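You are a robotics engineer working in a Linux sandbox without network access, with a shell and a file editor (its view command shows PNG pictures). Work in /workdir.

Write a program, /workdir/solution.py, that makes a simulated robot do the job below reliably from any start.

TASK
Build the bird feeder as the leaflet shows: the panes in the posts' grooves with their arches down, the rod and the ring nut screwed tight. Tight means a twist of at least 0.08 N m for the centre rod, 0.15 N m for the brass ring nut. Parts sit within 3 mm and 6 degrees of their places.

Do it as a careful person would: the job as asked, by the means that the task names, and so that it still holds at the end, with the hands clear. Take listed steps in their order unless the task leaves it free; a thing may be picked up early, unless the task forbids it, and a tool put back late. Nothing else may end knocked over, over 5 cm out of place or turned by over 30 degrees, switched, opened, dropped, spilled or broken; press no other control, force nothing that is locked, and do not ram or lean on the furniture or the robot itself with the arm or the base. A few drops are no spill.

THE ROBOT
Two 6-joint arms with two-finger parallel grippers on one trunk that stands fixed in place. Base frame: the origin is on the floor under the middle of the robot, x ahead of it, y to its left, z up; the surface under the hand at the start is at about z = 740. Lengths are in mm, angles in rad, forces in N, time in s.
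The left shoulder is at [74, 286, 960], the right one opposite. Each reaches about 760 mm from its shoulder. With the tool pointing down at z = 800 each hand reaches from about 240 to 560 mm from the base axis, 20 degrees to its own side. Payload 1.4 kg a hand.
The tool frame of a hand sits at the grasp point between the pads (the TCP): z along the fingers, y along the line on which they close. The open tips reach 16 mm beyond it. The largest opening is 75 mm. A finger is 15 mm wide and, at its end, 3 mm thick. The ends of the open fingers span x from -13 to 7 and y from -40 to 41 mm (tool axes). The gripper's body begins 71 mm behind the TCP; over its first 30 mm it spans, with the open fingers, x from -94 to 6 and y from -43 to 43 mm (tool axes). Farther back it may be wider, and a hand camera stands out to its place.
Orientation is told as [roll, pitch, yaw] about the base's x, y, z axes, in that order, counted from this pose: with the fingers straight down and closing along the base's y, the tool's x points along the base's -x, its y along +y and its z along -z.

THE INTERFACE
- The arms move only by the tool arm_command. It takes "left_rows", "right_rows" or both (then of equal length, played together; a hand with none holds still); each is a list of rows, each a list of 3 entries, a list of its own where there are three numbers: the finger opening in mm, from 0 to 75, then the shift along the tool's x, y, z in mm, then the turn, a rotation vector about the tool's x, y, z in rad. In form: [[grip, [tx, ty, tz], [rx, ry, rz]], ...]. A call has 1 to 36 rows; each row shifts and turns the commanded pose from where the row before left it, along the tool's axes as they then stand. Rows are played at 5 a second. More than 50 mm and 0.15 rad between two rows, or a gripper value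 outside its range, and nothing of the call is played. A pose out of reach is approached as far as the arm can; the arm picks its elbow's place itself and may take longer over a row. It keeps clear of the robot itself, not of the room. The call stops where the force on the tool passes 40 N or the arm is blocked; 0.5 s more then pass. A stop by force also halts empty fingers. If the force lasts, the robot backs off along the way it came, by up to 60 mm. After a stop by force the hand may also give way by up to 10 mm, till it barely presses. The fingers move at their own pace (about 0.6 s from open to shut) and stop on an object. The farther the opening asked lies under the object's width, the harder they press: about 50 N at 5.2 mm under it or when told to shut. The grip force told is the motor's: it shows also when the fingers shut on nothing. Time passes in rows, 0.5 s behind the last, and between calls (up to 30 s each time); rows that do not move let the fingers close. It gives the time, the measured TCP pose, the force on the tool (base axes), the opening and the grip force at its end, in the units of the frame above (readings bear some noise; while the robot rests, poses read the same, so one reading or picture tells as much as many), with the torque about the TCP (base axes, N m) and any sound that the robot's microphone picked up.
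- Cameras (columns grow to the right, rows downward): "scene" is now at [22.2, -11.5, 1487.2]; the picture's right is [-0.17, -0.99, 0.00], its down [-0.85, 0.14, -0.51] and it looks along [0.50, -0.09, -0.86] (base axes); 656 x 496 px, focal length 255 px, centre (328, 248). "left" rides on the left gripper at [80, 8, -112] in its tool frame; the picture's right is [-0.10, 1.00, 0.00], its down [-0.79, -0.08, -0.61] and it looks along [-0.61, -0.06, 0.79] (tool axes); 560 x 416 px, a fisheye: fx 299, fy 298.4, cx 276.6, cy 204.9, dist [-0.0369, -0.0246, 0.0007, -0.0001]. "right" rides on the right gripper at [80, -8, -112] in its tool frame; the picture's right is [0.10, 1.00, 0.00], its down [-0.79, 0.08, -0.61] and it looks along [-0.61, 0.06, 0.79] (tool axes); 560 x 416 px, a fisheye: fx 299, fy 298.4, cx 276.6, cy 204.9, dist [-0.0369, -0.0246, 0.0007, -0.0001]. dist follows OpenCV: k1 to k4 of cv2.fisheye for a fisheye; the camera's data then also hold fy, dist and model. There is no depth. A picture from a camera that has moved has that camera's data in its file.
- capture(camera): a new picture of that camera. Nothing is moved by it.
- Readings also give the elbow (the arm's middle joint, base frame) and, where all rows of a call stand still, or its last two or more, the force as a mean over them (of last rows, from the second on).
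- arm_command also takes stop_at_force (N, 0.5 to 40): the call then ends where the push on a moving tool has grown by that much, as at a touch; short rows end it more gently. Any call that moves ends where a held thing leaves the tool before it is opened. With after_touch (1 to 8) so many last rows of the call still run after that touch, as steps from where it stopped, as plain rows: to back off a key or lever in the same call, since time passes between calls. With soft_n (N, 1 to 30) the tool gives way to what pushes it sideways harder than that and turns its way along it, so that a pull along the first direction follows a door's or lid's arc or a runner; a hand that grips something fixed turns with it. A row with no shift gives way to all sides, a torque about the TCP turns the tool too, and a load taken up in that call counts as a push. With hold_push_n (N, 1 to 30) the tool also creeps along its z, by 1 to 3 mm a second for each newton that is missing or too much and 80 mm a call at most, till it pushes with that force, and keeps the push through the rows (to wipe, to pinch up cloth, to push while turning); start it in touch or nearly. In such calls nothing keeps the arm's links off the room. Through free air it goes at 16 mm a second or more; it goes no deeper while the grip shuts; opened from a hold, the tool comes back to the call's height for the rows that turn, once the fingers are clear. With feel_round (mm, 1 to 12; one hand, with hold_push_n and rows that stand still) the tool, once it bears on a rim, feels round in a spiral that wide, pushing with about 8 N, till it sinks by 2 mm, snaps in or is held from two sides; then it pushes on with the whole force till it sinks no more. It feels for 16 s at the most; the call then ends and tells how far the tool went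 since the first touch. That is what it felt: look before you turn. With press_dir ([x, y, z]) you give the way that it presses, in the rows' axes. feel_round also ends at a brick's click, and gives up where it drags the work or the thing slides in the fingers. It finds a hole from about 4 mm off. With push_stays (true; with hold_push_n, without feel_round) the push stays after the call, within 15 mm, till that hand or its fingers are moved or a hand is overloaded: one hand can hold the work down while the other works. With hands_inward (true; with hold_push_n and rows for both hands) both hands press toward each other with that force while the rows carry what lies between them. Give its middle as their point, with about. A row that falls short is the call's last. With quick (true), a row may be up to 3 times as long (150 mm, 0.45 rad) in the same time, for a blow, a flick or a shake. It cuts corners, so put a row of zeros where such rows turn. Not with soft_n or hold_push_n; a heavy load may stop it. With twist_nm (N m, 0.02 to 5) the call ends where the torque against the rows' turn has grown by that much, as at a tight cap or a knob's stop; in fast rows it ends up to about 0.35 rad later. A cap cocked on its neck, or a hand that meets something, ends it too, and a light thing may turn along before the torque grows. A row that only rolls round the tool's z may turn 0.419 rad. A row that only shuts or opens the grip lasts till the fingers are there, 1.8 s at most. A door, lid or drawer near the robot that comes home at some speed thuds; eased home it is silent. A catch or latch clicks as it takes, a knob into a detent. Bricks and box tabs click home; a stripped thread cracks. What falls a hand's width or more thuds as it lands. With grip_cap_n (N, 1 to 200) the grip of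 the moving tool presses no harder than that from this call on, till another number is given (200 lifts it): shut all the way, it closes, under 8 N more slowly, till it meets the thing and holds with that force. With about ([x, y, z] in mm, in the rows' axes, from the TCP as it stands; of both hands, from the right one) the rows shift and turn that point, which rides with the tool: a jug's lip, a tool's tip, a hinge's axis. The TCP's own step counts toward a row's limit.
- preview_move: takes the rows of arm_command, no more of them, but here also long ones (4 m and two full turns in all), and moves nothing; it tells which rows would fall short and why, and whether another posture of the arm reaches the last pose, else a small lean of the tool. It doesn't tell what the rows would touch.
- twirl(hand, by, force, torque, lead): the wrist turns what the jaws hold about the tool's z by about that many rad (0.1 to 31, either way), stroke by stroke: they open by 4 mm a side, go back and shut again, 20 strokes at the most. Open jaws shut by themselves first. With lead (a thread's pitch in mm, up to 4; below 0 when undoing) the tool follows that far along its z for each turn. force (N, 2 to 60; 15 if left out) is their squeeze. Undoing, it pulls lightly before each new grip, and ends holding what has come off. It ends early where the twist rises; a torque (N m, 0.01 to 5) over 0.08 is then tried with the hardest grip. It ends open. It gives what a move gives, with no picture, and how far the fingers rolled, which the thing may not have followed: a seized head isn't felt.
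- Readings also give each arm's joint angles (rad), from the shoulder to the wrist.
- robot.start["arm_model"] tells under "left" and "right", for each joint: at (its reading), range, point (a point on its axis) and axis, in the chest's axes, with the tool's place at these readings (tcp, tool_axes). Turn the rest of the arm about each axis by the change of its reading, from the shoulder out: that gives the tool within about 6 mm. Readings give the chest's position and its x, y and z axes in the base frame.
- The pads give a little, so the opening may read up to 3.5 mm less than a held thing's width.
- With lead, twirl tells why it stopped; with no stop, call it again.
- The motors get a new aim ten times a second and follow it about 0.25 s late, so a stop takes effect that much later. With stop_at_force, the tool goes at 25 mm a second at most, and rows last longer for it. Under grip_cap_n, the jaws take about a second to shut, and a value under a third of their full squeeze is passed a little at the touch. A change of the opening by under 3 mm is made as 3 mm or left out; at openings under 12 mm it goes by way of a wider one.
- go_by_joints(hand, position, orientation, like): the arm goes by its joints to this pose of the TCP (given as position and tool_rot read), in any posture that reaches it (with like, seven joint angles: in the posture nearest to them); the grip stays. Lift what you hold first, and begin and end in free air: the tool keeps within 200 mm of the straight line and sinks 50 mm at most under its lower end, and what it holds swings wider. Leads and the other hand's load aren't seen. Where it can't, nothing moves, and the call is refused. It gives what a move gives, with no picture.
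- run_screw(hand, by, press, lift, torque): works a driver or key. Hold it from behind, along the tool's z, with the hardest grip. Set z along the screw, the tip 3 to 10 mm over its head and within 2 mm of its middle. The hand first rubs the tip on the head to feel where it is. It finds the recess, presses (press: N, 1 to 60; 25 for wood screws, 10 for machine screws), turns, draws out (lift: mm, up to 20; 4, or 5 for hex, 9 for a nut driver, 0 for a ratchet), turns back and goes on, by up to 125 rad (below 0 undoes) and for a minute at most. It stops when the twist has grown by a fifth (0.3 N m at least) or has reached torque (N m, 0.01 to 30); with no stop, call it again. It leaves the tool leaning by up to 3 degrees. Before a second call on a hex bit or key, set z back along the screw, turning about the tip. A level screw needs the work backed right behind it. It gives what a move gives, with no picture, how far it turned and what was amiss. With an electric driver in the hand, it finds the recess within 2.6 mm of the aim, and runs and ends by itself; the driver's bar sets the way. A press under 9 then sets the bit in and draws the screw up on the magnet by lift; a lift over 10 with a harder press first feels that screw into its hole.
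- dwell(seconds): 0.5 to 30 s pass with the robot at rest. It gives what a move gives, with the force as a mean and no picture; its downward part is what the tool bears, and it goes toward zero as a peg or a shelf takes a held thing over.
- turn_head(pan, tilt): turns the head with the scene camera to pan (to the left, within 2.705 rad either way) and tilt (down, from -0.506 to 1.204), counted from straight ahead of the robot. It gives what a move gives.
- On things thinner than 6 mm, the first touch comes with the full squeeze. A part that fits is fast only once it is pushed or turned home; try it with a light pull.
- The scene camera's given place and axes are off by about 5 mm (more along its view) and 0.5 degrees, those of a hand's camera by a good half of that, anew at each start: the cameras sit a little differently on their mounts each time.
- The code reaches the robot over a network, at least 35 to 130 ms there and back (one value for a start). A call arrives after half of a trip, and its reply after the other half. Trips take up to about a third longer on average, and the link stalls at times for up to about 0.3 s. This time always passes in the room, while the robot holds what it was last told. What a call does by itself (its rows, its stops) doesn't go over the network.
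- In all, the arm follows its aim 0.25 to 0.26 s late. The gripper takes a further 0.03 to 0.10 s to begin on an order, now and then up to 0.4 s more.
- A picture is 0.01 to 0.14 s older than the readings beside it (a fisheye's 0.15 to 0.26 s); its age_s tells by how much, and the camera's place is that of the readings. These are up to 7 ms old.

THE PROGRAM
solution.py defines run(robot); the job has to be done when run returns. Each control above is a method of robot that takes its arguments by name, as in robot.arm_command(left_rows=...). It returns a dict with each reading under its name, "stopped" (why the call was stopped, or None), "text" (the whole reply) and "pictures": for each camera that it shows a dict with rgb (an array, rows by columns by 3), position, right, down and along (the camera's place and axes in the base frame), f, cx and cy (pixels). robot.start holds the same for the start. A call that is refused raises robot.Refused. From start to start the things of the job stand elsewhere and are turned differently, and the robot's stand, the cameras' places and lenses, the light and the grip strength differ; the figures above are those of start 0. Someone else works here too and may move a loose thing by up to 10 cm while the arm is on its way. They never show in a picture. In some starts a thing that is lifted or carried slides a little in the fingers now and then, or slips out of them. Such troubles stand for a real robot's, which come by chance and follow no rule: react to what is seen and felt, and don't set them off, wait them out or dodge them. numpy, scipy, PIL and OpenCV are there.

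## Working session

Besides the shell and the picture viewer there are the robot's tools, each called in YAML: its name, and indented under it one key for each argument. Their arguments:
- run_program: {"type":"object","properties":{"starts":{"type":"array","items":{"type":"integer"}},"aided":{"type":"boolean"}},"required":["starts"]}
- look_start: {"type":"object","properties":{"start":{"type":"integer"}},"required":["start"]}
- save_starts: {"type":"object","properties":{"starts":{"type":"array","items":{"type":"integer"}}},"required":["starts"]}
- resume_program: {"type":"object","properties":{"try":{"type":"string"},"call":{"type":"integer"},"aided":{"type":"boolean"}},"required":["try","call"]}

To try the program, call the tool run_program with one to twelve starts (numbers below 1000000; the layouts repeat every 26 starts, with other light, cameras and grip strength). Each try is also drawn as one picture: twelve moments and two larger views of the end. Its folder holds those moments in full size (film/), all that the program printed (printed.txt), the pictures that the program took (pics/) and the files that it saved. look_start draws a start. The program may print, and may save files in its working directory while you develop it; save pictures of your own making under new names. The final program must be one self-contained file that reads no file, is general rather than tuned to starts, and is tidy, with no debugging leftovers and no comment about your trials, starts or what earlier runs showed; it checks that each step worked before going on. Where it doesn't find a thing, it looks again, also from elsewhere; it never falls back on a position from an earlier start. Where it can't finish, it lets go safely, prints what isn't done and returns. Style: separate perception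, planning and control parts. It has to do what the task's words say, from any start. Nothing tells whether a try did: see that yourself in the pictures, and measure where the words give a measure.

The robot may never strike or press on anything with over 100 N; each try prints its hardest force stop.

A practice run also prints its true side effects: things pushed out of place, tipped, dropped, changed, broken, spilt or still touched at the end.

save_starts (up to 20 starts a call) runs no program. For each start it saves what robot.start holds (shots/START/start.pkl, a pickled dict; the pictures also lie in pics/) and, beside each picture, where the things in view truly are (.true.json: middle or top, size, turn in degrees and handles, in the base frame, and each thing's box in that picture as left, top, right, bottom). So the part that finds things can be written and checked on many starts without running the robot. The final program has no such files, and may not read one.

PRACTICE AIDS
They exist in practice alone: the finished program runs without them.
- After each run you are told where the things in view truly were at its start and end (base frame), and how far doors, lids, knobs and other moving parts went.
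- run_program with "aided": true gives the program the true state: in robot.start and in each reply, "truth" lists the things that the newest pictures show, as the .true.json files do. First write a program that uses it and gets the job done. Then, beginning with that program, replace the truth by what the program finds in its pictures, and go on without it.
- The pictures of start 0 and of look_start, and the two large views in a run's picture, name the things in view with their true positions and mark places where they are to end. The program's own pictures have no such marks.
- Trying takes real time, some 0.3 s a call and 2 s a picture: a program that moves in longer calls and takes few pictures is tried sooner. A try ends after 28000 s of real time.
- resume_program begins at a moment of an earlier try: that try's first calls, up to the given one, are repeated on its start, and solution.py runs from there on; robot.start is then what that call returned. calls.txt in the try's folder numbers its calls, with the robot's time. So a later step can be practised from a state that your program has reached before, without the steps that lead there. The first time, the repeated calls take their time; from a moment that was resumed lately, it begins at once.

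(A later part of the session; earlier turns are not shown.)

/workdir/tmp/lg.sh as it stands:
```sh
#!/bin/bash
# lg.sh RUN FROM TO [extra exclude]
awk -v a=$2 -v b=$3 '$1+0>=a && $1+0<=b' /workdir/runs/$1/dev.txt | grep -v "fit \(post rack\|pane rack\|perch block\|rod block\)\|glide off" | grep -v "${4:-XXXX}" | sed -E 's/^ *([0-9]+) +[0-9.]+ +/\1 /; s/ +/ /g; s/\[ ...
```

View /workdir/runs/038_start20/film.png

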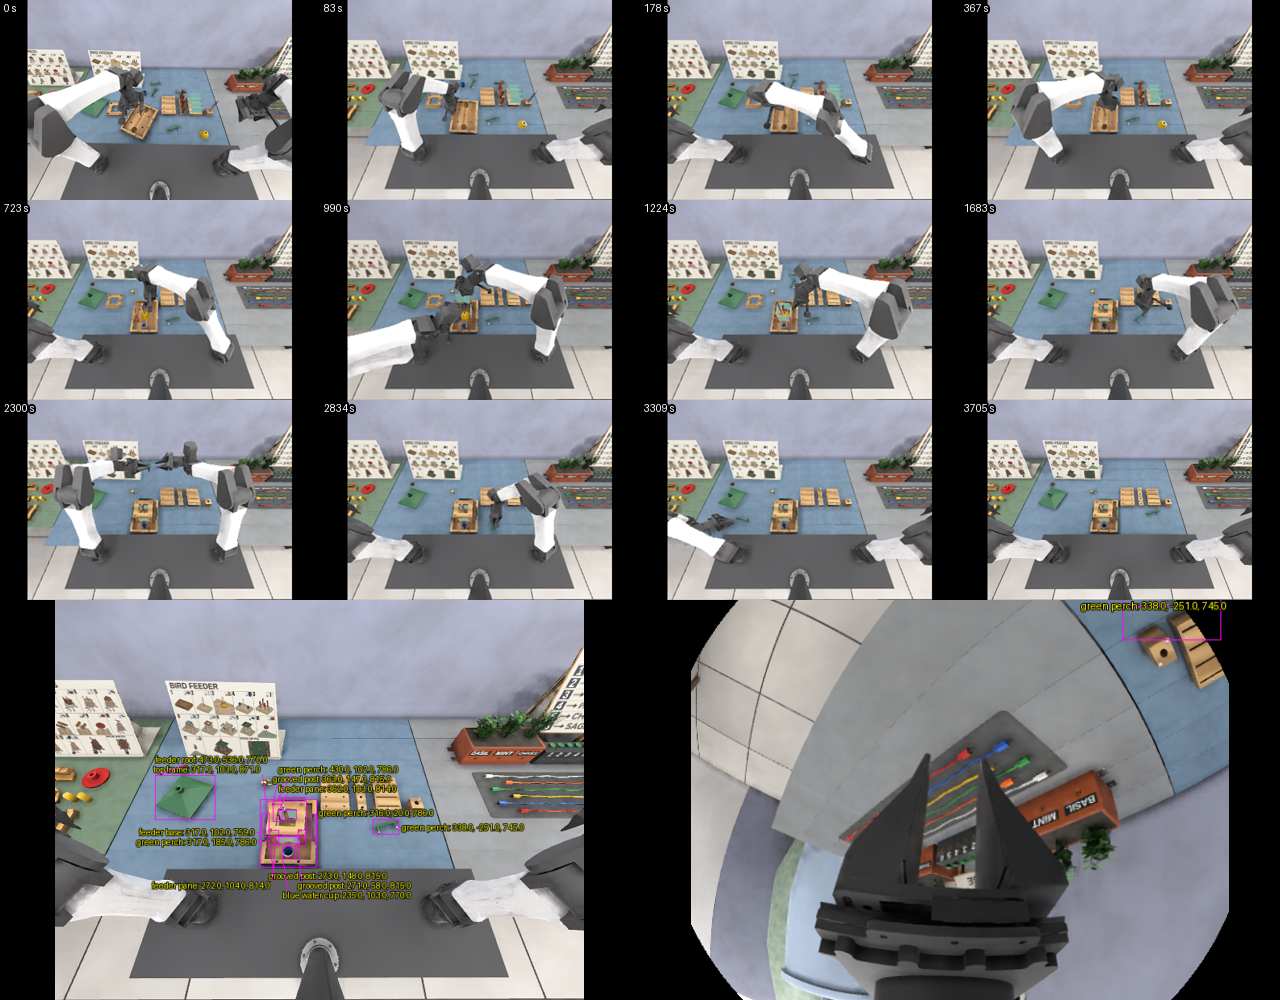

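```bash
cd /workdir; cat src/j_grasp.py
```

```text
# ======================================================================================================================
# Planning: grasps
# ======================================================================================================================

BACK_OFF, TAKE_GAP, LEAVE_GAP, TURN_GAP, LIFT, TIPS_OVER = 35.0, 12.0, 8.0, 22.0, 12.0, 4.0
STROKE_STEP = 0.08


class Hold:
    """A way to hold a thing: the arm, the tool's pose in the thing's frame, and the width between the pads.

    The hand may come in with a slight lean, which the thing takes on as the fingers shut, and may at last press down
    by some mm. A rough hold is askew, and only serves to get a thing out of a tight place.
    """

    def __init__(self, arm, grasp, width, lean=0.0, press=0.0, rough=False):
        self.arm, self.grasp, self.width, self.lean, self.press, self.rough = arm, grasp, width, lean, press, rough

    def tool(self, thing, back=0.0):
        return thing.world() @ self.grasp @ turn(X * self.lean) @ shift(0, 0, -back)


def strain(room):
    """The cost of a posture that keeps so far from the limits."""
    return np.where(room > 0.03, 0.06 / np.maximum(room, 0.03), np.inf)


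def tightness(clearance):
    return np.where(clearance > 0, 1 / (1 + np.maximum(clearance, 0) / 2), np.inf)


def still_room(world, without=()):
    """The obstacles that stay when the arms are out of the way."""
    nodes = [thing for thing in world.things if thing not in without and not world.holder(thing)]
    return Room(nodes + world.zones + [world.plate])


def grasp_costs(arm, room, kind, t, grasps, gaps, rise, past_it=True):
    """The cost of each grasp for taking or leaving a thing at pose t, from where it is lifted by rise.

    The hand has to come in along its z with the given gap, clear of all else and, with past_it, of the thing.
    """
    tools, gaps = (t @ grasps).reshape(-1, 4, 4), np.broadcast_to(gaps, grasps.shape[:-2]).ravel()
    stages = [tools, tools @ shift(0, 0, -BACK_OFF), moved_by(tools, rise * Z)]
    stages += [moved_by(tools, height * Z) for height in np.arange(35, rise - 10, 35)]
    postures, margins = arm.inverse(stages, 1)
    costs = strain(margins.min(0))
    with_thing = Room(room.nodes + [Node(t, None, kind.shape)]) if past_it else room
    for i, stage in enumerate(postures):
        rows = np.flatnonzero(np.isfinite(costs))
        if len(rows):
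            cost = tightness((with_thing if i < 2 else room).clearance(arm, stage[rows], gaps[rows]))
            costs[rows] += cost if i == 0 else 0.3 * cost
    return costs.reshape(grasps.shape[:-2])


def all_grasps(kind):
    """A kind's grasps in each of its spins."""
    return kind.spins[:, None] @ kind.grasps


def take_costs(world, thing, without=()):
    """The cost of each of a thing's grasps for each arm, and the lean that they call for: none, if there is a choice."""
    kind, room, choices = thing.kind, still_room(world, (thing, *without)), []
    neighbours = Room([node for node in room.nodes if not node.hangs_on(thing.parent)])
    racked = thing.parent is not None and thing.parent.kind is PANE_RACK
    for lean in (0.0, 0.09, -0.09, 0.15, -0.15, 0.21, -0.21)[:7 if racked else 3 if kind is PANE else 1]:
        grasps = all_grasps(kind) @ turn(X * lean)
        costs = np.array([grasp_costs(arm, room, kind, thing.world(), grasps, kind.widths + TAKE_GAP, thing.depth + LIFT)
                          for arm in world.arms])
        for arm, table in zip(world.arms, costs):
            spin, i = np.nonzero(np.isfinite(table))
            shut = hand_parts(arm, thing.world() @ grasps[spin, i], kind.widths[i])
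            table[spin, i] += np.clip(2 - np.min([neighbours.gaps(*part) for part in shut], 0) / 4, 0, 3)
        choices.append((costs + kind.costs + 5 * abs(lean), lean))
        if min(costs.min() for costs, _ in choices) < 2 + 10 * abs(lean):
            break
    return min(choices, key=lambda choice: choice[0].min())


def seat_costs(world, arm, thing, seat, grasps, widths):
    """The cost of each of some grasps for putting a thing into a seat, in each of the spins that it may have there.

    An arm that is all but stretched is too unsteady for it.
    """
    kind = thing.kind
    t, grasps = world.base.world() @ seat @ shift(0, 0, kind.fall), kind.seat_spins[:, None] @ grasps
    rise = kind.entry - kind.fall + LIFT
    costs = grasp_costs(arm, still_room(world, [thing]), kind, t, grasps, widths + LEAVE_GAP, rise, False)
    bend = arm.bend(arm.inverse(moved_by(t, (rise + 5) * Z) @ grasps, 1)[0])
    costs += np.where(bend > 0.4, 8 * np.maximum(0.65 - bend, 0), np.inf)
    if kind.thread:
        onward = np.maximum.accumulate([np.roll(costs, i, 0) for i in range(9)])
        costs = onward[2] + 0.25 * np.isinf(onward).sum(0)
    return costs


def cheapest(costs):
    return np.unravel_index(np.argmin(costs), np.shape(costs))


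def plan_seating(world, arm, seats):
    """The cheapest of some seats for what an arm holds: (cost, seat, the thing's pose in it)."""
    thing = arm.held
    costs = [seat_costs(world, arm, thing, seat, inv(thing.t)[None], arm.gap)[:, 0] for seat in seats]
    i, spin = cheapest(costs)
    return costs[i][spin], seats[i], seats[i] @ thing.kind.seat_spins[spin]


def seating_options(world, arm, thing, seats):
    """The cost of each of a kind's grasps for putting a thing in the best of some seats."""
    kind = thing.kind
    return np.min([seat_costs(world, arm, thing, seat, kind.grasps, kind.widths) for seat in seats], (0, 1))


def plan_stroke(room, arm, thing, tool, gap):
    """The postures that turn a tool clockwise round an upright thing, as far as it goes."""
    angles = np.arange(0, 3.5, STROKE_STEP)
    postures, margins = arm.inverse([spun(tool, thing.world()[:3, 3], -angle) for angle in angles])
    clear = room.clearance(arm, postures, gap)
    bad = (margins < 0.031) | (clear < min(1, clear[0] - 1)) | np.r_[False, np.abs(np.diff(postures, axis=0)).max(1) > 0.5]
    return postures[:max(bad.argmax(), 1)] if bad.any() else postures


def plan_screwing(world, thing):
    """The hold on a thing that stands on its thread from which the longest strokes can be made."""
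    thread, room, choices = thing.kind.thread, still_room(world, [thing]), []
    for arm, spin in itertools.product(world.arms, spins(24)):
        tool = thing.world() @ spin @ thread.grasp
        postures = plan_stroke(room, arm, thing, tool, thread.width + TURN_GAP)
        cost = 3 * strain(arm.room(postures)).max() + 5 * (arm.inverse(tool @ shift(0, 0, -BACK_OFF))[1] < 0.01)
        if len(postures) > 6 and np.isfinite(cost):
            choices.append((cost - len(postures), Hold(arm, spin @ thread.grasp, thread.width)))
    if not choices:
        raise Trouble("no way to turn the " + thing.name)
    return min(choices, key=first)[1]


def arm_nodes(arm, q, gap):
    """An arm's parts as they would stand in some posture."""
    frames = arm.frames(q[None])
    parts = hand_parts(arm, frames[6], gap) + [(arm.joints[i].shape, frames[i]) for i in (1, 2, 3)]
    return [Node(poses[0], None, shape) for shape, poses in parts]


def hands_apart(hold, taker, grasps, widths):
    """How far a second hand keeps from one that holds a thing, while the one comes in and the other leaves."""
    tools = np.array([hold.grasp, hold.grasp @ shift(0, 0, -BACK_OFF / 2)])
    parts = hand_parts(hold.arm, tools, [hold.width, hold.width + LEAVE_GAP])
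    giver = Room([Node(t, None, shape) for shape, poses in parts for t in poses])
    return np.min([giver.gaps(shape, poses) for back in (0, BACK_OFF / 2)
                   for shape, poses in hand_parts(taker, grasps @ shift(0, 0, -back), widths + TAKE_GAP)], 0)


def plan_hand_over(world, thing, hold, wishes, rng):
    """Where and how the other hand takes a thing over; wishes are the costs of the kind's grasps for it.

    Gives (cost, the giver's posture, the taker's hold), or None.
    """
    kind, giver, taker = thing.kind, hold.arm, world.other(hold.arm)
    spin, index = np.nonzero(np.broadcast_to(np.isfinite(wishes), all_grasps(kind).shape[:2]))
    if not len(index):
        return None
    grasps, widths = all_grasps(kind)[spin, index], kind.widths[index]
    costs = (wishes + kind.costs + kind.shallow)[index] + 3 * tightness(hands_apart(hold, taker, grasps, widths) - 2) - 0.4
    costs += 1 + grasps[:, :3, 2] @ hold.grasp[:3, 2]
    best = np.argsort(costs)[:min(40, np.isfinite(costs).sum())]
    if not len(best):
        return None
    grasps, widths, costs = grasps[best], widths[best], costs[best]

    count = 500
    tools = np.tile(pose(), (count, 1, 1))
    tools[:, :3, 3] = rng.uniform((280, -220, 850), (580, 220, 1080), (count, 3))
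    angles = rng.uniform((-2.0, 0.0, -2.0), (0.3, 1.7, 2.0), (count, 3)) * (giver.side, -1, 1)
    tools[:, :3, :3] = Rotation.from_euler("ZYZ", angles).as_matrix() @ TOOL_DOWN
    giving, margins = giver.inverse([tools, tools @ shift(0, 0, -BACK_OFF)], 1)
    away = np.linalg.norm(tools[:, :2, 3] - world.base.world()[:2, 3], axis=1)
    own = strain(margins.min(0)) + np.clip((190 - away) / 100, 0, 1) + (tools[:, 2, 3] - 850) / 400
    room = still_room(world, [thing])
    rows = np.flatnonzero(np.isfinite(own))
    rows = rows[room.clearance(giver, giving[0, rows], hold.width, (kind.shape, inv(hold.grasp))) > 20]
    taken = (tools[rows] @ inv(hold.grasp))[:, None] @ grasps
    taking, margins = taker.inverse([taken, taken @ shift(0, 0, -BACK_OFF)], 1)
    total = own[rows, None] + costs + strain(margins.min(0))
    for i, j in zip(*np.unravel_index(np.argsort(total, None)[:min(60, np.isfinite(total).sum())], total.shape)):
        limbs = Room(arm_nodes(giver, giving[0, rows[i]], hold.width)[4:] + room.nodes)
        if limbs.clearance(taker, taking[:, i, j], widths[j] + TAKE_GAP).min() > 20:
            return total[i, j], giving[0, rows[i]], Hold(taker, grasps[j], widths[j])
    return None


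def relay_options(world, arm, thing, wishes):
    """The cost of each of a kind's grasps for the other hand, if an arm is then to take the thing back as it wishes."""
    kind, costs = thing.kind, [np.full(len(wishes), np.inf)]
    for spin, i in itertools.product(kind.spins[::len(kind.spins) // 4 + 1], np.argsort(wishes + kind.costs)[:18:3]):
        if np.isfinite(wishes[i]):
            hold = Hold(arm, spin @ kind.grasps[i], kind.widths[i])
            apart = hands_apart(hold, world.other(arm), kind.grasps, kind.widths)
            costs.append(wishes[i] + 1 + kind.grasps[:, :3, 2] @ hold.grasp[:3, 2] + tightness(apart - 4))
    return np.min(costs, 0)


def plan_take(world, thing, seats, rng):
    """How to take a thing: so that it can go straight to a seat, else by a hand-over, else anyhow. None if not at all."""
    kind = thing.kind
    takes, lean = take_costs(world, thing)
    takes += rng.uniform(0, 0.4 * min(thing.misses, 3), takes.shape)

    def hold(choice):
        return Hold(world.arms[choice[0]], all_grasps(kind)[choice[1:]], kind.widths[choice[2]], lean, kind.presses[choice[2]])

    if not np.isfinite(takes).any():
        return None
    if seats:
        wishes = np.array([seating_options(world, arm, thing, seats) for arm in world.arms])
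        direct = takes + wishes[:, None]
        if direct.min() < 4.5:
            return hold(cheapest(direct))
        choices = [(direct.min(), cheapest(direct))]
        onward = [relay_options(world, arm, thing, wish) for arm, wish in zip(world.arms, wishes)][::-1]
        varied = takes + rng.uniform(0, 0.5, takes.shape) + np.minimum(onward, 9)[:, None]
        for choice in zip(*np.unravel_index(np.argsort(varied, None)[:min(6, np.isfinite(takes).sum())], takes.shape)):
            over = plan_hand_over(world, thing, hold(choice), wishes[1 - choice[0]], rng)
            if over:
                choices.append((takes[choice] + over[0], choice))
        if np.isfinite(min(choices, key=first)[0]):
            return hold(min(choices, key=first)[1])
        takes += np.where(np.isfinite(wishes.min(1)), 0, 2)[:, None, None]
    return hold(cheapest(takes))


def plan_rough_take(world, thing, rng):
    """A rough hold on a thing that lies within easy reach but where none of its grasps has room; or None."""
    kind, t, room, count = thing.kind, thing.world(), still_room(world, [thing]), 30000
    index, changes = rng.choice(np.flatnonzero(kind.presses == 0), count), rng.uniform(-1, 1, (count, 4))
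    askew = turned_by(pose(), changes[:, :3] * (0.55, 0.15, 0.45), vec(1, 0, 13))
    grasps = rng.choice(kind.spins, count) @ kind.grasps[index] @ moved_by(askew, np.outer(1.5 * changes[:, 3] - 1, Z))
    rows = np.flatnonzero((t @ grasps)[:, 2, 2] < -0.4)[:5000]
    costs = kind.costs[index[rows]] + np.linalg.norm(changes[rows, :3] * (2, 0, 2), axis=1) - 0.5 * changes[rows, 3]
    costs = [costs + grasp_costs(arm, room, kind, t, grasps[rows], kind.widths[index[rows]] + TAKE_GAP, thing.depth + LIFT)
             + (np.inf if norm((thing.middle() - arm.foot)[:2]) > 600 else 0) for arm in world.arms]
    if not np.isfinite(costs).any():
        return None
    arm, row = cheapest(costs)
    return Hold(world.arms[arm], grasps[rows[row]], kind.widths[index[rows[row]]], rough=True)


def plan_righting(world, post):
    """How an empty hand sets a tipped post upright: its hold and the tool's pose at the end; or None."""
    t, room = post.world(), still_room(world, [post])
    upright = pose((world.base.world() @ post.seat)[:3, 3], rotation_onto(t[:3, 2], Z) @ t[:3, :3])
    arms = [arm for arm in world.arms if not arm.held]
    costs = [POST.costs + sum(grasp_costs(arm, room, POST, each, POST.grasps, POST.widths + TAKE_GAP, 0)
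                              for each in (t, upright)) for arm in arms]
    if not np.isfinite(costs).any():
        return None
    arm, i = cheapest(costs)
    return Hold(arms[arm], POST.grasps[i], POST.widths[i]), upright


def plan_pairing(world, things, seats):
    """The seat for the first of some like things, chosen so that all of them can be put in with the least trouble."""
    kind = things[0].kind
    takes = np.array([take_costs(world, thing, things[:i])[0].min(1) for i, thing in enumerate(things)])
    puts = np.array([[seating_options(world, arm, things[0], [seat]) for arm in world.arms] for seat in seats])
    direct = (takes[:, None] + puts).min((2, 3))
    handed = 4 + (takes.min(2)[:, None] + (puts + kind.costs).min(2)[:, ::-1]).min(2)
    costs = np.minimum(np.minimum(direct, handed), 15)
    order = min(itertools.permutations(range(len(seats)), len(things)), key=lambda way: costs[range(len(way)), way].sum())
    return seats[order[0]]


def plan_spot(world, arm, keep_off, rng):
    """A free place on the table, in easy reach, where an arm can put down what it holds; keep_off is a Room.

    Where the hand can't get so low, the thing is set down on its edge, to tip over from there.
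    """
    thing, room = arm.held, still_room(world, [arm.held])
    brink, grasp = 25 + thing.shape.radius, inv(thing.t)
    spots = rng.uniform((215, world.sides[0] + brink, -PI), (620, world.sides[1] - brink, PI), (3000, 3))
    spots = np.array([flat(x, y, TABLE, yaw) for x, y, yaw in spots])
    rests = [rest @ spin for rest, _ in thing.kind.rests for spin in thing.kind.spins]
    rest = min(rests, key=lambda t: (t @ grasp)[2, 2].round(1))
    for tip in np.arange(0, 1.6, 0.25):
        poses = spots @ thing.kind.resting(turn(tip * unit(cross((rest @ grasp)[:3, 2], -Z))) @ rest)
        costs = strain(arm.inverse(poses @ grasp, 1)[1])
        poses, costs = poses[np.isfinite(costs)], costs[np.isfinite(costs)]
        costs += np.linalg.norm(poses[:, :2, 3] - thing.middle()[:2], axis=1) / 300
        costs += np.maximum(np.linalg.norm(poses[:, :2, 3] - arm.foot[:2], axis=1) - 380, 0) / 100
        free = np.minimum(room.gaps(thing.shape, poses), keep_off.gaps(thing.shape, poses))
        costs += np.where(free > 13, (Room.FAR - free) / 5, np.inf)
        for i in np.argsort(costs)[:min(100, np.isfinite(costs).sum())]:
            if grasp_costs(arm, room, thing.kind, moved_by(poses[i], 3 * Z), grasp[None], arm.gap + 16, 40, False)[0] < 3:
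                return poses[i]
    raise Trouble("no free place for the " + thing.name)


def height_of(thing):
    return carry(thing.world(), thing.shape.corners)[:, 2].max() - TABLE


def nearer_arm(world, point):
    return min(world.arms, key=lambda arm: norm(point - arm.foot))


def plan_pull(world, arm, thing):
    """The way over the table to where an arm gets at a thing more easily: not too far out, and clear of others."""
    room, t = still_room(world, [thing]), thing.world()
    pulls = (spins(24)[:, None, :3, 0] * vec(25, 45, 70, 100, 130)[:, None]).reshape(-1, 3)
    gaps = np.array([room.gaps(thing.shape, moved_by(t, share * pulls)) for share in np.linspace(0, 1, 9)])
    ends = thing.middle() + pulls
    costs = np.abs(np.linalg.norm((ends - arm.foot)[:, :2], axis=1) - 380) + 0.3 * np.linalg.norm(pulls, axis=1) - 4 * gaps[-1]
    costs += 30 * np.maximum(np.minimum(gaps[0], 9) - 1 - gaps.min(0), 0)
    costs += np.maximum((280, world.sides[0] + 40) - ends[:, :2], 0).sum(1)
    return pulls[costs.argmin()]


def leaning_tools(arm, point, leans, count, rng):
    """Tool poses that lean from an arm towards a point, by an angle in some range, and are rolled anyhow."""
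    angles = rng.uniform((-0.6, -leans[1], -PI), (0.6, -leans[0], PI), (count, 3))
    angles[:, 0] += math.atan2(*(point - arm.foot)[1::-1])
    tools = np.tile(pose(), (count, 1, 1))
    tools[:, :3, :3] = Rotation.from_euler("ZYZ", angles).as_matrix() @ TOOL_DOWN
    return tools


def rear_of(thing, back):
    """The place on the table just behind the middle of a thing."""
    outline = carry(thing.world(), thing.shape.beads[:, :3])
    middle = outline.mean(0)
    behind = ((outline - middle) @ back + thing.shape.beads[:, 3])[np.abs(cross(outline - middle, back)[:, 2]) < 15]
    return vec(*middle[:2], TABLE) + behind.max(initial=0) * back


def plan_sweep(arm, rooms, tools, costs, way, gap, load=None):
    """The best of some tool poses to come down to and to go along a way from: (cost, pose, the clear part of the way).

    The first of two Rooms counts for coming down, the other for going along.
    """
    shares = np.linspace(min(35 / norm(way), 1), 1, 4)
    postures, margins = arm.inverse([moved_by(tools, by) for by in (30 * Z, 0 * Z, *np.outer(shares, way))], 1)
    costs = costs + strain(margins[:3].min(0))
    rows = np.argsort(costs)[:min(len(tools) // 3, np.isfinite(costs).sum())]
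    if not len(rows):
        return np.inf, None, way
    clear = np.array([rooms[i > 1].clearance(arm, stage[rows], gap, load) for i, stage in enumerate(postures)])
    stages = np.maximum.accumulate(3 * tightness(clear) + strain(margins[:, rows]))[2:]
    costs = costs[rows] + stages + 2 * (1 - shares[:, None])
    length, row = cheapest(costs)
    return costs[length, row], tools[rows[row]], shares[length] * way


def plan_draw(world, arm, thing, rng):
    """How the tips of a shut hand draw a thing along, from just over where they touch; gives what plan_sweep does.

    They go down behind it, or on top of one that is thin or has a hollow there.
    """
    pull, count, rooms = plan_pull(world, arm, thing), 2000, [still_room(world, [thing])] * 2
    if thing.kind in (PANE, WASHER, NUT, CONE, CUP):
        beads = carry(thing.world(), thing.shape.beads[:, :3])
        costs = np.linalg.norm((beads - beads.mean(0))[:, :2], axis=1) / 5 + (beads[:, 2].max() - beads[:, 2]) / 2
        chosen = rng.choice(np.argsort(costs)[:40], count)
        points, costs, way = beads[chosen], costs[chosen], pull + 10 * unit(pull)
    else:
        leads, rooms[0] = rng.uniform(5, 20, count), still_room(world)
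        points, costs, way = rear_of(thing, -unit(pull)) - np.outer(leads, unit(pull)), leads / 10, pull + 20 * unit(pull)
    tools = leaning_tools(arm, thing.middle(), (0.0, 1.15), count, rng)
    tips = np.array(FINGERTIP) @ tools[:, :3, :3].transpose(0, 2, 1)
    tools[:, :3, 3] = points + TIPS_OVER * Z - tips[np.arange(count), tips[..., 2].argmin(1)]
    return plan_sweep(arm, rooms, tools, costs + tools[:, 2, 2], way, 0.0)


def plan_rake(world, hold, stick, thing, rng):
    """How a part in a hand goes down behind a thing and draws it nearer; gives what plan_sweep does."""
    arm, beads, count, load = hold.arm, stick.shape.beads, 600, (stick.shape, inv(hold.grasp))
    pull = plan_pull(world, arm, thing)
    back = -unit(pull)
    rear = rear_of(thing, back)
    tools = leaning_tools(arm, rear, (0.4, 1.7), count, rng)
    points = carry(load[1], beads[:, :3]) @ tools[:, :3, :3].transpose(0, 2, 1)
    low = (points[..., 2] - beads[:, 3]).argmin(1)
    tips = points[np.arange(count), low]
    tools[:, :3, 3] = rear + 2.5 * Z + 12 * back + beads[low, 3:] * (back + Z) - tips
    costs = np.maximum((points @ back).max(1) - tips @ back - 8, 0) / 10 + (TABLE + 100 - tools[:, 2, 3]) / 40
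    rooms = still_room(world, [stick]), still_room(world, [stick, thing])
    return plan_sweep(arm, rooms, tools, costs, pull - 12 * back, hold.width, load)


def plan_stick(world, thing, rng):
    """Another loose part, and the hold on it, with which a thing can be raked; or None."""
    choices = [(np.inf, None, None)]
    for stick in world.of_kind(PERCH, NUT):
        if stick is not thing and stick.seat is None and not thing.parent and min(choices, key=first)[0] > 3:
            kind, takes = stick.kind, take_costs(world, stick)[0]
            takes += rng.uniform(0, 0.3, takes.shape) - np.abs(kind.grasps[:, 0, 3]) / 60
            for arm, costs in zip(world.arms, takes):
                for i in zip(*np.unravel_index(np.argsort(costs, None)[:min(5, np.isfinite(costs).sum())], costs.shape)):
                    hold = Hold(arm, all_grasps(kind)[i], kind.widths[i[1]])
                    choices.append((costs[i] + plan_rake(world, hold, stick, thing, rng)[0], stick, hold))
    cost, stick, hold = min(choices, key=first)
    return (stick, hold) if np.isfinite(cost) else None
```

```bash
cd /workdir; cat src/k_site.py; cat tmp/cp.py; ls runs/038_start20 | head -20; ls runs/038_start20/*.pkl | head -50
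```

```text
# ======================================================================================================================
# Planning: the place to build at
# ======================================================================================================================

def fixed_room(world):
    holders = world.of_kind(PERCH_BLOCK, *STOCK)
    return Room([thing for thing in world.things if any(map(thing.hangs_on, holders))] + world.zones + [world.plate])


def plan_site(world):
    """Where both arms reach all of the feeder: square to the robot, and as near to its middle as the holders allow."""
    quarters = round(yaw_of(world.base.t) / (PI / 2))
    sites = np.array([flat(336 if quarters % 2 else 322, y, TABLE, quarters * PI / 2) for y in range(0, 250, 5)])
    return sites[np.argmax(fixed_room(world).gaps(BASE.shape, sites) > 11)]


def sliding(a, b):
    """The poses that the base goes through from a to b."""
    way = offset(a, b)
    return np.array([between(a, b, share) for share in np.linspace(0, 1, int(norm(way[:3]) / 10 + abs(way[5]) * 15) + 2)])


def plan_slide(world, site):
    """The poses that the base goes through to a site, past the holders."""
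    start, room, ways = world.base.t, fixed_room(world), []
    least = min(8, room.gaps(BASE.shape, start[None])[0] - 2)
    (x0, y0), (x1, y1) = start[:2, 3], site[:2, 3]
    for x, y, turned in itertools.product(np.linspace(x0, x1, 4), (y0, (y0 + y1) / 2, *(max(y0, y1) + vec(15, 35, 60))),
                                          (0.3, 1.0)):
        via = flat(x, y, TABLE, yaw_of(start) + turned * wrap(yaw_of(site) - yaw_of(start)))
        ways.append(np.vstack([sliding(start, via), sliding(via, site)[1:]]))
    for way in [sliding(start, site)] + sorted(ways, key=len):
        if room.gaps(BASE.shape, way).min() > least:
            return way
    raise Trouble("no way for the base past the holders")


def swept_room(way):
    """The space that the base needs on its way and at its end."""
    around = zone_shape((-145, -115, 0), (145, 115, RIM))
    return Room([Node(t, None, BASE.shape) for t in way[::3]] + [Node(way[-1], None, around)])


def in_the_way(world, way):
    room, fixed = swept_room(way), fixed_room(world).nodes
    loose = [thing for thing in world.things if not thing.hangs_on(world.base) and thing not in fixed]
    now = Room([world.base])
    return [thing for thing in loose for t in [thing.world()[None]]
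            if room.gaps(thing.shape, t)[0] < min(12, now.gaps(thing.shape, t)[0] - 2)]


def litter(world, wanted):
    """The other loose parts that lie on or against the feeder, or over a wanted one: the highest first."""
    feeder = Room([thing for thing in world.things if thing is world.base or thing.seat is not None])
    above = Room([Node(t, None, wanted.shape) for t in moved_by(wanted.world(), np.outer((6, 15, 30), Z))])
    loose = [thing for thing in world.of_kind(*SEATS)
             if thing is not wanted and thing.seat is None and not thing.started and not world.holder(thing)]
    things = [thing for thing in loose for t in [thing.world()[None]]
              if feeder.gaps(thing.shape, t)[0] < 3 or above.gaps(thing.shape, t)[0] < -1.5]
    return sorted(things, key=lambda thing: -thing.middle()[2])


def plan_drag(world, way):
    """The hold on the base's rim that takes it farthest along a way, and through how many of its poses."""
    room, best = still_room(world, [world.base]), []
    grasps = all_grasps(BASE).reshape(-1, 4, 4)
    widths, along = np.tile(BASE.widths, 2), unit(way[-1, :3, 3] - way[0, :3, 3])
    lever = np.abs(cross((way[0] @ grasps)[:, :3, 3] - way[0, :3, 3], along)[:, 2])
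    for arm in world.arms:
        costs = np.array([grasp_costs(arm, room, BASE, t, grasps, widths + TAKE_GAP, 0) for t in way[::2]])
        costs = np.maximum.accumulate(costs, 0)
        total = costs + np.tile(BASE.costs, 2) + lever / 60 + 6 * np.linspace(1, 0, len(costs))[:, None]
        if len(costs) > 1:
            total[0] = np.inf
        reached, i = cheapest(total)
        count = len(way) if reached == len(costs) - 1 else 2 * reached + 1
        best.append((total[reached, i], Hold(arm, grasps[i], widths[i]), count))
    if not np.isfinite(min(best, key=first)[0]):
        raise Trouble("no hold on the base")
    return min(best, key=first)[1:]
from lib import *
import lib,_all
def restore(path):
    class U(pickle.Unpickler):
        def persistent_load(s,k):
            if k[0]=='robot': return None
            if k[0]=='cls': return getattr(_all,k[1])
            o=getattr(_all,k[0])
            return o if len(k)==1 else o.shape if k[1]=='shape' else SEATS[o][k[1]]
    return U(open('/workdir/runs/'+path,'rb')).load()
def views(run,cp,first,pick):
    """yield (call, world, view) for chosen calls with the checkpoint's estimate; first = call number of log entry 0"""
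    W=restore(f'{run}/cp{cp:04d}.pkl').world
    for i,(n,kw,r,tag) in enumerate(load(run)):
        if 'left_position' in r: W.read(r)
        if n=='capture' and i+first in pick: yield i+first,W,W.view(kw['camera'],r['pictures'][kw['camera']])
def zoom(view,things,W,point,half=60,scale=5,marks=True):
    c=view.project(point); x0,y0=np.clip(np.rint(c-half).astype(int),0,view.size-2*half)
    im=cv2.resize(view.rgb[y0:y0+2*half,x0:x0+2*half,::-1].astype(np.uint8),None,fx=scale,fy=scale,interpolation=cv2.INTER_CUBIC)
    for t in things:
        for u in Trace(view,t,W.blinds()).pixels: cv2.circle(im,tuple(np.rint(((u-(x0,y0)+.5)*scale-.5)*16).astype(int)),16,(0,255,0),-1,cv2.LINE_AA,4)
    return np.ascontiguousarray(im[::-1,::-1])
calls.txt
cp0021.pkl
cp0053.pkl
cp0159.pkl
cp0206.pkl
cp0255.pkl
cp0283.pkl
cp0314.pkl
cp0342.pkl
cp0374.pkl
cp0418.pkl
cp0454.pkl
cp0497.pkl
cp0533.pkl
cp0590.pkl
cp0631.pkl
cp0735.pkl
cp0771.pkl
cp0807.pkl
cp1738.pkl
runs/038_start20/cp0021.pkl
runs/038_start20/cp0053.pkl
runs/038_start20/cp0159.pkl
runs/038_start20/cp0206.pkl
runs/038_start20/cp0255.pkl
runs/038_start20/cp0283.pkl
runs/038_start20/cp0314.pkl
runs/038_start20/cp0342.pkl
runs/038_start20/cp0374.pkl
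runs/038_start20/cp0418.pkl
runs/038_start20/cp0454.pkl
runs/038_start20/cp0497.pkl
runs/038_start20/cp0533.pkl
runs/038_start20/cp0590.pkl
runs/038_start20/cp0631.pkl
runs/038_start20/cp0735.pkl
runs/038_start20/cp0771.pkl
runs/038_start20/cp0807.pkl
runs/038_start20/cp1738.pkl
runs/038_start20/log.pkl
```

```bash
cd /workdir; cat src/e_arm.py; cat src/c_robot.py; sed -n '/^PERCH = /,/^ROOF = /p' src/c_things.py; cat tmp/lib.py
```

```text
# ======================================================================================================================
# Perception: the arms, and the joint estimate of their errors and of the things' places
# ======================================================================================================================

class Arm:
    """An arm as a chain of nodes. Its readings follow the nominal chain, its true pose the calibrated one."""

    OFFSET, RISE, UPPER, FORE, WRIST, TOOL = 20.0, 41.0, 264.0, vec(-60, 0, 245), 74.0, vec(43.9, 0, 166.4)
    STIFFNESS = vec(80, 80, 80, 11, 10, 10)
    MOST_BEND = 2.7

    def __init__(self, name, start):
        model = start["arm_model"][name]
        self.name, self.side = name, 1 if name == "left" else -1
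        self.real = [i for i, (low, high) in enumerate(model["range"]) if high > low]
        self.low, self.high = np.array(model["range"])[self.real].T
        self.high[2] = self.MOST_BEND
        self.foot = np.add(model["point"][0], start["chest position"])
        self.axes = np.array([-self.side * Z, Y, Y, Y, -self.side * X, Y])
        flange = turn(X * self.side * PI / 2) @ pose(self.TOOL)
        self.nominal = [pose(self.foot), shift(self.OFFSET, 0, self.RISE), pose(Z * self.UPPER), pose(self.FORE),
                        pose(Z * self.WRIST), pose(), flange]
        limbs = {1: limb_shape(((0, 0, 0), (0, 0, self.UPPER + 20), 42)),
                 2: limb_shape(((-55, 0, -10), self.FORE, 36)),
                 3: limb_shape(((0, -36, 0), (0, 36, 0), 32), ((-92, 0, self.WRIST), (-30, 0, self.WRIST), 30),
                               ((-30, 0, 0), (-55, 0, 50), 26))}
        self.links, self.joints, parent = [], [], None
        for i in range(6):
            self.links.append(Node(self.nominal[i], parent))
            parent = Node(pose(), self.links[-1], limbs.get(i), "arm")
            self.joints.append(parent)
        self.tool = Node(flange, parent, gripper_shape(), "gripper")
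        self.fingers = [Node(pose(), self.tool, finger_shape(side), "finger") for side in (1, -1)]
        self.case = Node(pose(), self.tool, camera_shape(self.side), "camera")
        self.body = [self.joints[i] for i in limbs] + [self.tool, self.case] + self.fingers
        self.q, self.gap, self.held, self.pinch = np.zeros(6), 0.0, None, 0.0
        self.read(start)
        self.camera = Node(inv(self.reading) @ camera_pose(start["pictures"][name]), self.tool)

    def read(self, reply):
        """Takes in the readings; the joint angles come in coarse steps, and the tool's pose refines them."""
        q = np.array(reply[self.name + "_joint angles"])[self.real]
        t, jacobian = self.forward(q, nominal=True), self.jacobian(q)
        told = Rotation.from_euler("xyz", reply[self.name + "_tool_rot"]).as_matrix() @ TOOL_DOWN
        misfit = np.r_[reply[self.name + "_position"] - t[:3, 3], rotvec(told @ t[:3, :3].T)]
        weighted = jacobian.T * vec(1e-4, 1e-4, 1e-4, 1, 1, 1)
        self.q = q + np.linalg.solve(weighted @ jacobian + np.eye(6), weighted @ misfit)
        self.gap = float(reply[self.name + "_finger_gap"])
        self.reading = self.forward(self.q, nominal=True)
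        for joint, axis, angle in zip(self.joints, self.axes, self.q):
            joint.t = turn(axis * angle)
        for finger, side in zip(self.fingers, (1, -1)):
            finger.t = shift(0, side * self.gap / 2, 0)

    def frames(self, q, nominal=False):
        """The six joints' frames and the tool's, for any array of postures."""
        q = np.asarray(q, float)
        links = self.nominal if nominal else [node.t for node in self.links + [self.tool]]
        frames, t = [], np.eye(4)
        for i, axis in enumerate(self.axes):
            k = np.zeros((4, 4))
            k[:3, :3] = cross(axis, np.eye(3)).T
            angle = q[..., i, None, None]
            t = t @ links[i] @ (np.eye(4) + np.sin(angle) * k + (1 - np.cos(angle)) * (k @ k))
            frames.append(t)
        return frames + [t @ links[6]]

    def forward(self, q, nominal=False):
        return self.frames(q, nominal)[6]

    def jacobian(self, q):
        """How the TCP shifts and the tool turns, in the base's axes, for each joint."""
        frames = self.frames(q)
        axes = np.array([t[:3, :3] @ axis for t, axis in zip(frames, self.axes)])
        return np.vstack([cross(axes, frames[6][:3, 3] - np.array(frames)[:6, :3, 3]).T, axes.T])

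    def _solve(self, t):
        """The nominal chain's postures for an array of tool poses; out of reach, the elbow is straight."""
        wrist = t[..., :3, 3] - t[..., :3, :3] @ self.TOOL - self.foot
        yaw = np.arctan2(wrist[..., 1], wrist[..., 0])
        c, s = np.cos(yaw)[..., None], np.sin(yaw)[..., None]
        ahead, aside, up = c * t[..., 0, :3] + s * t[..., 1, :3], c * t[..., 1, :3] - s * t[..., 0, :3], t[..., 2, :3]
        swing = np.arccos(np.clip(-self.side * aside[..., 2], -1, 1))
        pitch = (np.arctan2(ahead[..., 2], up[..., 2]) + PI / 2) % (2 * PI) - PI / 2
        c, s = np.cos(pitch), np.sin(pitch)
        roll = np.arctan2(-(ahead[..., 0] * s + up[..., 0] * c) * np.cos(swing)
                          - self.side * aside[..., 0] * np.sin(swing), ahead[..., 0] * c - up[..., 0] * s)
        u = np.hypot(wrist[..., 0], wrist[..., 1]) - self.OFFSET - self.WRIST * s
        v = wrist[..., 2] - self.RISE - self.WRIST * c
        fore = norm(self.FORE)
        bend = np.arccos(np.clip((u * u + v * v - self.UPPER ** 2 - fore ** 2) / (2 * self.UPPER * fore), -1, 1))
        shoulder = np.arctan2(u, v) - np.arctan2(fore * np.sin(bend), self.UPPER + fore * np.cos(bend))
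        elbow = bend + math.atan2(-self.FORE[0], self.FORE[2])
        return np.stack([-self.side * yaw, shoulder, elbow, pitch - shoulder - elbow, swing, roll], -1)

    def inverse(self, t, rounds=4):
        """The postures that truly bring the tool to an array of poses, and how far each keeps from the limits."""
        t = np.asarray(t, float)
        aim = t
        for _ in range(rounds):
            q = self._solve(aim)
            error = inv_all(self.forward(q)) @ t
            aim = self.forward(q, nominal=True) @ error
        q = self._solve(aim)
        return q, self.room(q)

    def bend(self, q):
        return q[..., 2] - math.atan2(-self.FORE[0], self.FORE[2])

    def room(self, q):
        """How far postures keep from the joints' limits and from a straight elbow."""
        return np.minimum(np.minimum(q - self.low, self.high - q).min(-1), (self.bend(q) - 0.15) / 2)


class Estimate:
    """The covariance of the errors of all uncertain nodes: links, camera mounts and things."""

    def __init__(self):
        self.slots, self.covariance = {}, np.zeros((0, 0))

    def doubt(self, node, spread, afresh=False, axes=None):
        """Adds uncertainty to a node: a spread along and round its own axes, or those of a pose in its frame."""
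        if node not in self.slots:
            self.slots[node] = slice(len(self.covariance), len(self.covariance) + 6)
            self.covariance = np.pad(self.covariance, (0, 6))
        slot = self.slots[node]
        if afresh:
            self.covariance[slot] = self.covariance[:, slot] = 0
        root = (np.eye(6) if axes is None else adjoint(axes)) * spread
        self.covariance[slot, slot] += root @ root.T

    def fade(self, node, mean, keep, spread):
        """Lets a node's error, which is drawn anew from place to place, relax toward its mean."""
        slot = self.slots[node]
        node.t = between(mean, node.t, keep)
        self.covariance[slot] *= keep
        self.covariance[:, slot] *= keep
        self.doubt(node, np.multiply(spread, math.sqrt(1 - keep ** 2)))

    def _columns(self, node, reference):
        """How the errors move a node, in its own axes, as seen from a reference (None for the room)."""
        back, columns = inv(node.world()), np.zeros((6, len(self.covariance)))
        for sign, link in ((1, node), (-1, reference)):
            while link is not None:
                if link in self.slots:
                    columns[:, self.slots[link]] += sign * adjoint(back @ link.world())
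                link = link.parent
        return columns

    def spread(self, node, reference=None):
        columns = self._columns(node, reference)
        return columns @ self.covariance @ columns.T

    def learn(self, node, reference, before, change, after):
        """Takes in that a node's pose, seen from a reference, went from a covariance to another by some change."""
        goal = relative(node, reference) @ step(change)
        columns = self._columns(node, reference)
        gain = self.covariance @ columns.T @ np.linalg.inv(before)
        errors = gain @ change
        goal = goal @ step(columns @ errors - change)
        for _ in range(2):
            for each, slot in self.slots.items():
                each.t = each.t @ step(errors[slot])
            errors = gain @ offset(relative(node, reference), goal)
        self.covariance -= gain @ (before - after) @ gain.T
        self.covariance = (self.covariance + self.covariance.T) / 2

    def tell(self, node, reference, t, spread):
        """Takes in that a node has pose t in a reference's frame, with a spread along and round its own axes."""
        before = self.spread(node, reference) + 1e-9 * np.eye(6)
        gain = before @ np.linalg.inv(before + np.diag(np.square(spread)))
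        self.learn(node, reference, before, gain @ offset(relative(node, reference), t), before - gain @ before)

    def rehang(self, node, parent):
        """Hangs a node on another parent, where it is now."""
        slot, columns = self.slots[node], self._columns(node, parent)
        rows = columns @ self.covariance
        self.covariance[slot], self.covariance[:, slot] = rows, rows.T
        self.covariance[slot, slot] = rows @ columns.T
        node.t, node.parent = relative(node, parent), parent


FINGERTIP = ((-4.5, 0, 16), (7, 0, 16))


def finger_shape(side):
    """A finger, with its pad in the plane y = 0."""
    s = Shape("dark")
    sections = [(16, -4.5, 2.5), (-14.5, -29, 6.7), (-51.6, -58, 22.2), (-62, -90, 22.5)]
    for grain, pair in zip((4, 8, 12), zip(sections, sections[1:])):
        s.grain = grain
        s.solid([(x, side * y, z) for z, back, thick in pair for x in (back, 7) for y in (0, thick)])
    outer = [(7, side * 1.6, 14), (7, side * 6.7, -14.5), (7, side * 22.2, -51.6)]
    inner = [(-4.5, 0, 16), (-26.4, side * 0.4, -10), (-40, side * 0.7, -30)]
    for a, b in zip(outer, outer[1:]):
        s.line(a, b, X, side * Y + 0.2 * Z, SKIN, 3)
    for a, b in zip(inner, inner[1:]):
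        s.line(a, b, -side * Y, Z - X, SKIN, 3)
    return s.done()


def gripper_shape():
    s = Shape("dark", 11)
    s.box((-94, -43, -98), (7, 43, -62))
    s.grain = 18
    s.cone(shift(-44, 0, 0), -200, 30, -98, 30, None)
    return s.done()


def camera_shape(side):
    """A hand camera's case and bracket, in the tool's frame."""
    s = Shape("dark", 10)
    case = pose((82, side * 8, -114.5), rot(Y * -0.66))
    s.solid(carry(case, list(itertools.product((-12, 12), (-12, 12), (-22, 0)))))
    s.solid([(x, y + dy, z + dz) for x, y, z in ((-16, 0, -124), (85, side * 8, -124))
             for dy in (-6, 6) for dz in (-6, 6)])
    return s.done()


def limb_shape(*rods):
    """A link of an arm, made of round rods, each given by its two ends and its radius."""
    s = Shape("dark", 26)
    for a, b, radius in rods:
        s.cone(pose(a, rotation_onto(Z, vec(*b) - a)), 0, radius, norm(vec(*b) - a), radius, None)
    return s.done()


def plate_shape():
    """The plate that the arms stand on, with their feet."""
    s = Shape("dark")
    s.box((-200, -440, 787), (172, 440, 860))
    for side in (-1, 1):
        s.cone(shift(60, side * 300, 0), 857, 50, 900, 50, None)
    return s.done()
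PERCH = Kind("perch", perch_shape(), 2, rests=[LYING - 0.04])
PERCH.fits([PIN], (0.6, 0.7), 35)
for along, angle in itertools.product((-17, 0, 17), np.radians((-45, -30, -18, 0, 18, 30, 45))):
    PERCH.pinch((along, 0, 20), rot(X * angle) @ Y, rot(X * angle) @ -Z, 12, 10, fan(0.8), abs(along) / 100)
for side, roll in itertools.product(SIDES, (-0.15, 0, 0.15)):
    for along in (-45, -17, 0, 17, 45):
        PERCH.pinch((along, 0, 20), rot(X * roll) @ Z * side, rot(X * roll) @ -Y * side, 12, 13.5 + 8 * abs(roll),
                    fan(0.96, 0.16), abs(along) / 100 + 2 * abs(roll))
    for along in (-17, 17):
        PERCH.pinch((along, 0, 20), rot(X * 3 * roll) @ Z * side, rot(X * 3 * roll) @ -Y * side, 12, 8, fan(0.9, 0.3), 0.2)
    for along, closing, tilt in itertools.product((-35, 35), (X, -X), fan(0.96, 0.16)):
        barwards = max(-side * closing[0] * tilt, 0)
        for height, width in ((4 + 4.5 * barwards, 10.3), (-7, 6)):
            PERCH.pinch((along, 0, height), rot(Z * roll) @ closing, rot(Z * roll) @ -Y * side, width, 13.5 + 8 * abs(roll),
                        [tilt], 0.6 + 2 * abs(roll) + (height < 0))

ROOF = Kind("roof", roof_shape(), 4)
import glob,pickle,sys,time
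_src=''.join(open(f).read() for f in sorted(glob.glob('/workdir/src/[a-z]_*.py')))
import os
if open('/workdir/tmp/_all.py').read()!=_src: open('/workdir/tmp/_all.%d'%os.getpid(),'w').write(_src); os.replace('/workdir/tmp/_all.%d'%os.getpid(),'/workdir/tmp/_all.py')
from _all import *
np.set_printoptions(precision=3,suppress=True,linewidth=200)
def campose(P): 
    M=np.stack([P['right'],P['down'],P['along']],1); u,_,vt=np.linalg.svd(M); return pose(P['position'],u@vt)
def draw(view,traces,scale=2,crop=None,flip=True):
    im=cv2.resize(view.rgb.astype(np.uint8)[:,:,::-1],None,fx=scale,fy=scale,interpolation=cv2.INTER_CUBIC)
    for tr in traces:
        if not len(tr.points): continue
        now=view.project(carry(tr.thing.world(),tr.points)); ok=(np.abs(tr.misfit())<1)&(tr.strength>0)
        for u,o in zip(now,ok): cv2.circle(im,tuple(np.rint(((u+.5)*scale-.5)*16).astype(int)),14,(0,255,0) if o else (0,0,255),-1,cv2.LINE_AA,4)
    if flip: im=im[::-1,::-1]
    if crop: im=im[int(crop[1]*scale):int(crop[3]*scale),int(crop[0]*scale):int(crop[2]*scale)]
    return np.ascontiguousarray(im)
def grid(ims,cols,out):
    ims=list(ims)
    while len(ims)%cols: ims.append(np.zeros_like(ims[0]))
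    cv2.imwrite(out,np.vstack([np.hstack(ims[i:i+cols]) for i in range(0,len(ims),cols)]))
def load(path):
    out=[]
    with open(path if path.endswith('pkl') else f'/workdir/runs/{path}/log.pkl','rb') as f:
        while True:
            try: x=pickle.load(f)
            except EOFError: break
            for p in x[2].get('pictures',{}).values(): p['rgb']=cv2.imdecode(p['rgb'],1)
            out.append(x)
    return out
```

```bash
cd /workdir/tmp; ./lg.sh 038_start20 807 880 "fit " | head -70
```

```text
807 -> None h -0.2 err[0.29 -0.26][-5 7 1] bias[-1 3.2 0.5]
807 CHECKPOINT perch
807 advance
807 install (perch)
807 bring perch ([113 -0 39])
807 find perch None
810 take right[8 16 25]z[-0.65 -0.71 -0.29] perch
810 close_on right[8 16 25]z[-0.65 -0.71 -0.29] perch
815 grip (0,200.00) right tcp[625.6 -178.1 758.1] gap10.7 F 60.4 M 0.04 0.03 spring 0.01
818 fit+ perch R n24 sh0.17/0.18 su26 d[28.7 -2.1 5.9][-105 -170 268]
818 put_down right [301.7 -152.3 745.2]
820 let_go right 11.70 14
821 grip (25.70) right tcp[306.8 -131.7 757.9] gap25.5 F 0.0 M 0.0 -0.04 spring -0.0
822 find perch
822 track_down perch
826 LIKELY perch 2 shots share 0.72 merit 118 lead 42 [307 -148 746] [-0 1 -0.07]
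832 LIKELY perch 5 shots share 0.78 merit 307 lead 153 [307 -148 746] [-0.01 1 0.01]
832 take left[4 15 20]z[-0.46 -0.89 0 ] perch
833 close_on left[4 15 20]z[-0.46 -0.89 0 ] perch
838 grip (0,200.00) left tcp[313.6 -136.8 758.4] gap10.3 F 60.0 M 0.02 0.0 spring -0.0
840 put_down left [235.3 -107.4 745.2]
842 let_go left 11.30 14
843 grip (25.30) left tcp[250.8 -122 758.5] gap25.4 F 0.0 M 0.01 -0.04 spring 0.0
844 take right[5 14 20]z[-0.16 -0.99 0 ] perch
845 close_on right[5 14 20]z[-0.16 -0.99 0 ] perch
850 grip (0,200.00) right tcp[249.6 -121.6 759.3] gap10.5 F 59.7 M -0.01 -0.01 spring 0.0
852 hand_over right [0.57 0.7 1.8 -0.48 0.82 -1.8 ] left[-14 -8 28]z[-0.39 0.65 -0.65]
853 close_on left[-14 -8 28]z[-0.39 0.65 -0.65] perch
858 grip (0,200.00) left tcp[524.1 120.8 940.1] gap10.7 F 60.0 M -0.04 -0.05 spring -0.0
858 let_go right 11.50
859 grip (19.50) right tcp[502.6 99.1 938.6] gap19.5 F 0.1 M 0.02 -0.02 spring -0.05
861 put_down left [407.1 295.1 750 ]
864 let_go left 11.70 14
865 grip (25.70) left tcp[410.3 265.6 762 ] gap25.5 F 0.1 M -0.03 0.0 spring -0.02
866 find perch
866 track_down perch
870 LIKELY perch 2 shots share 0.78 merit 142 lead 59 [402 289 750] [-0 -0.95 -0.3 ]
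876 LIKELY perch 5 shots share 0.82 merit 347 lead 182 [402 289 746] [-0 1 0.06]
876 take left[2 14 20]z[-0 -1 0] perch
876 close_on left[2 14 20]z[-0 -1 0] perch
```

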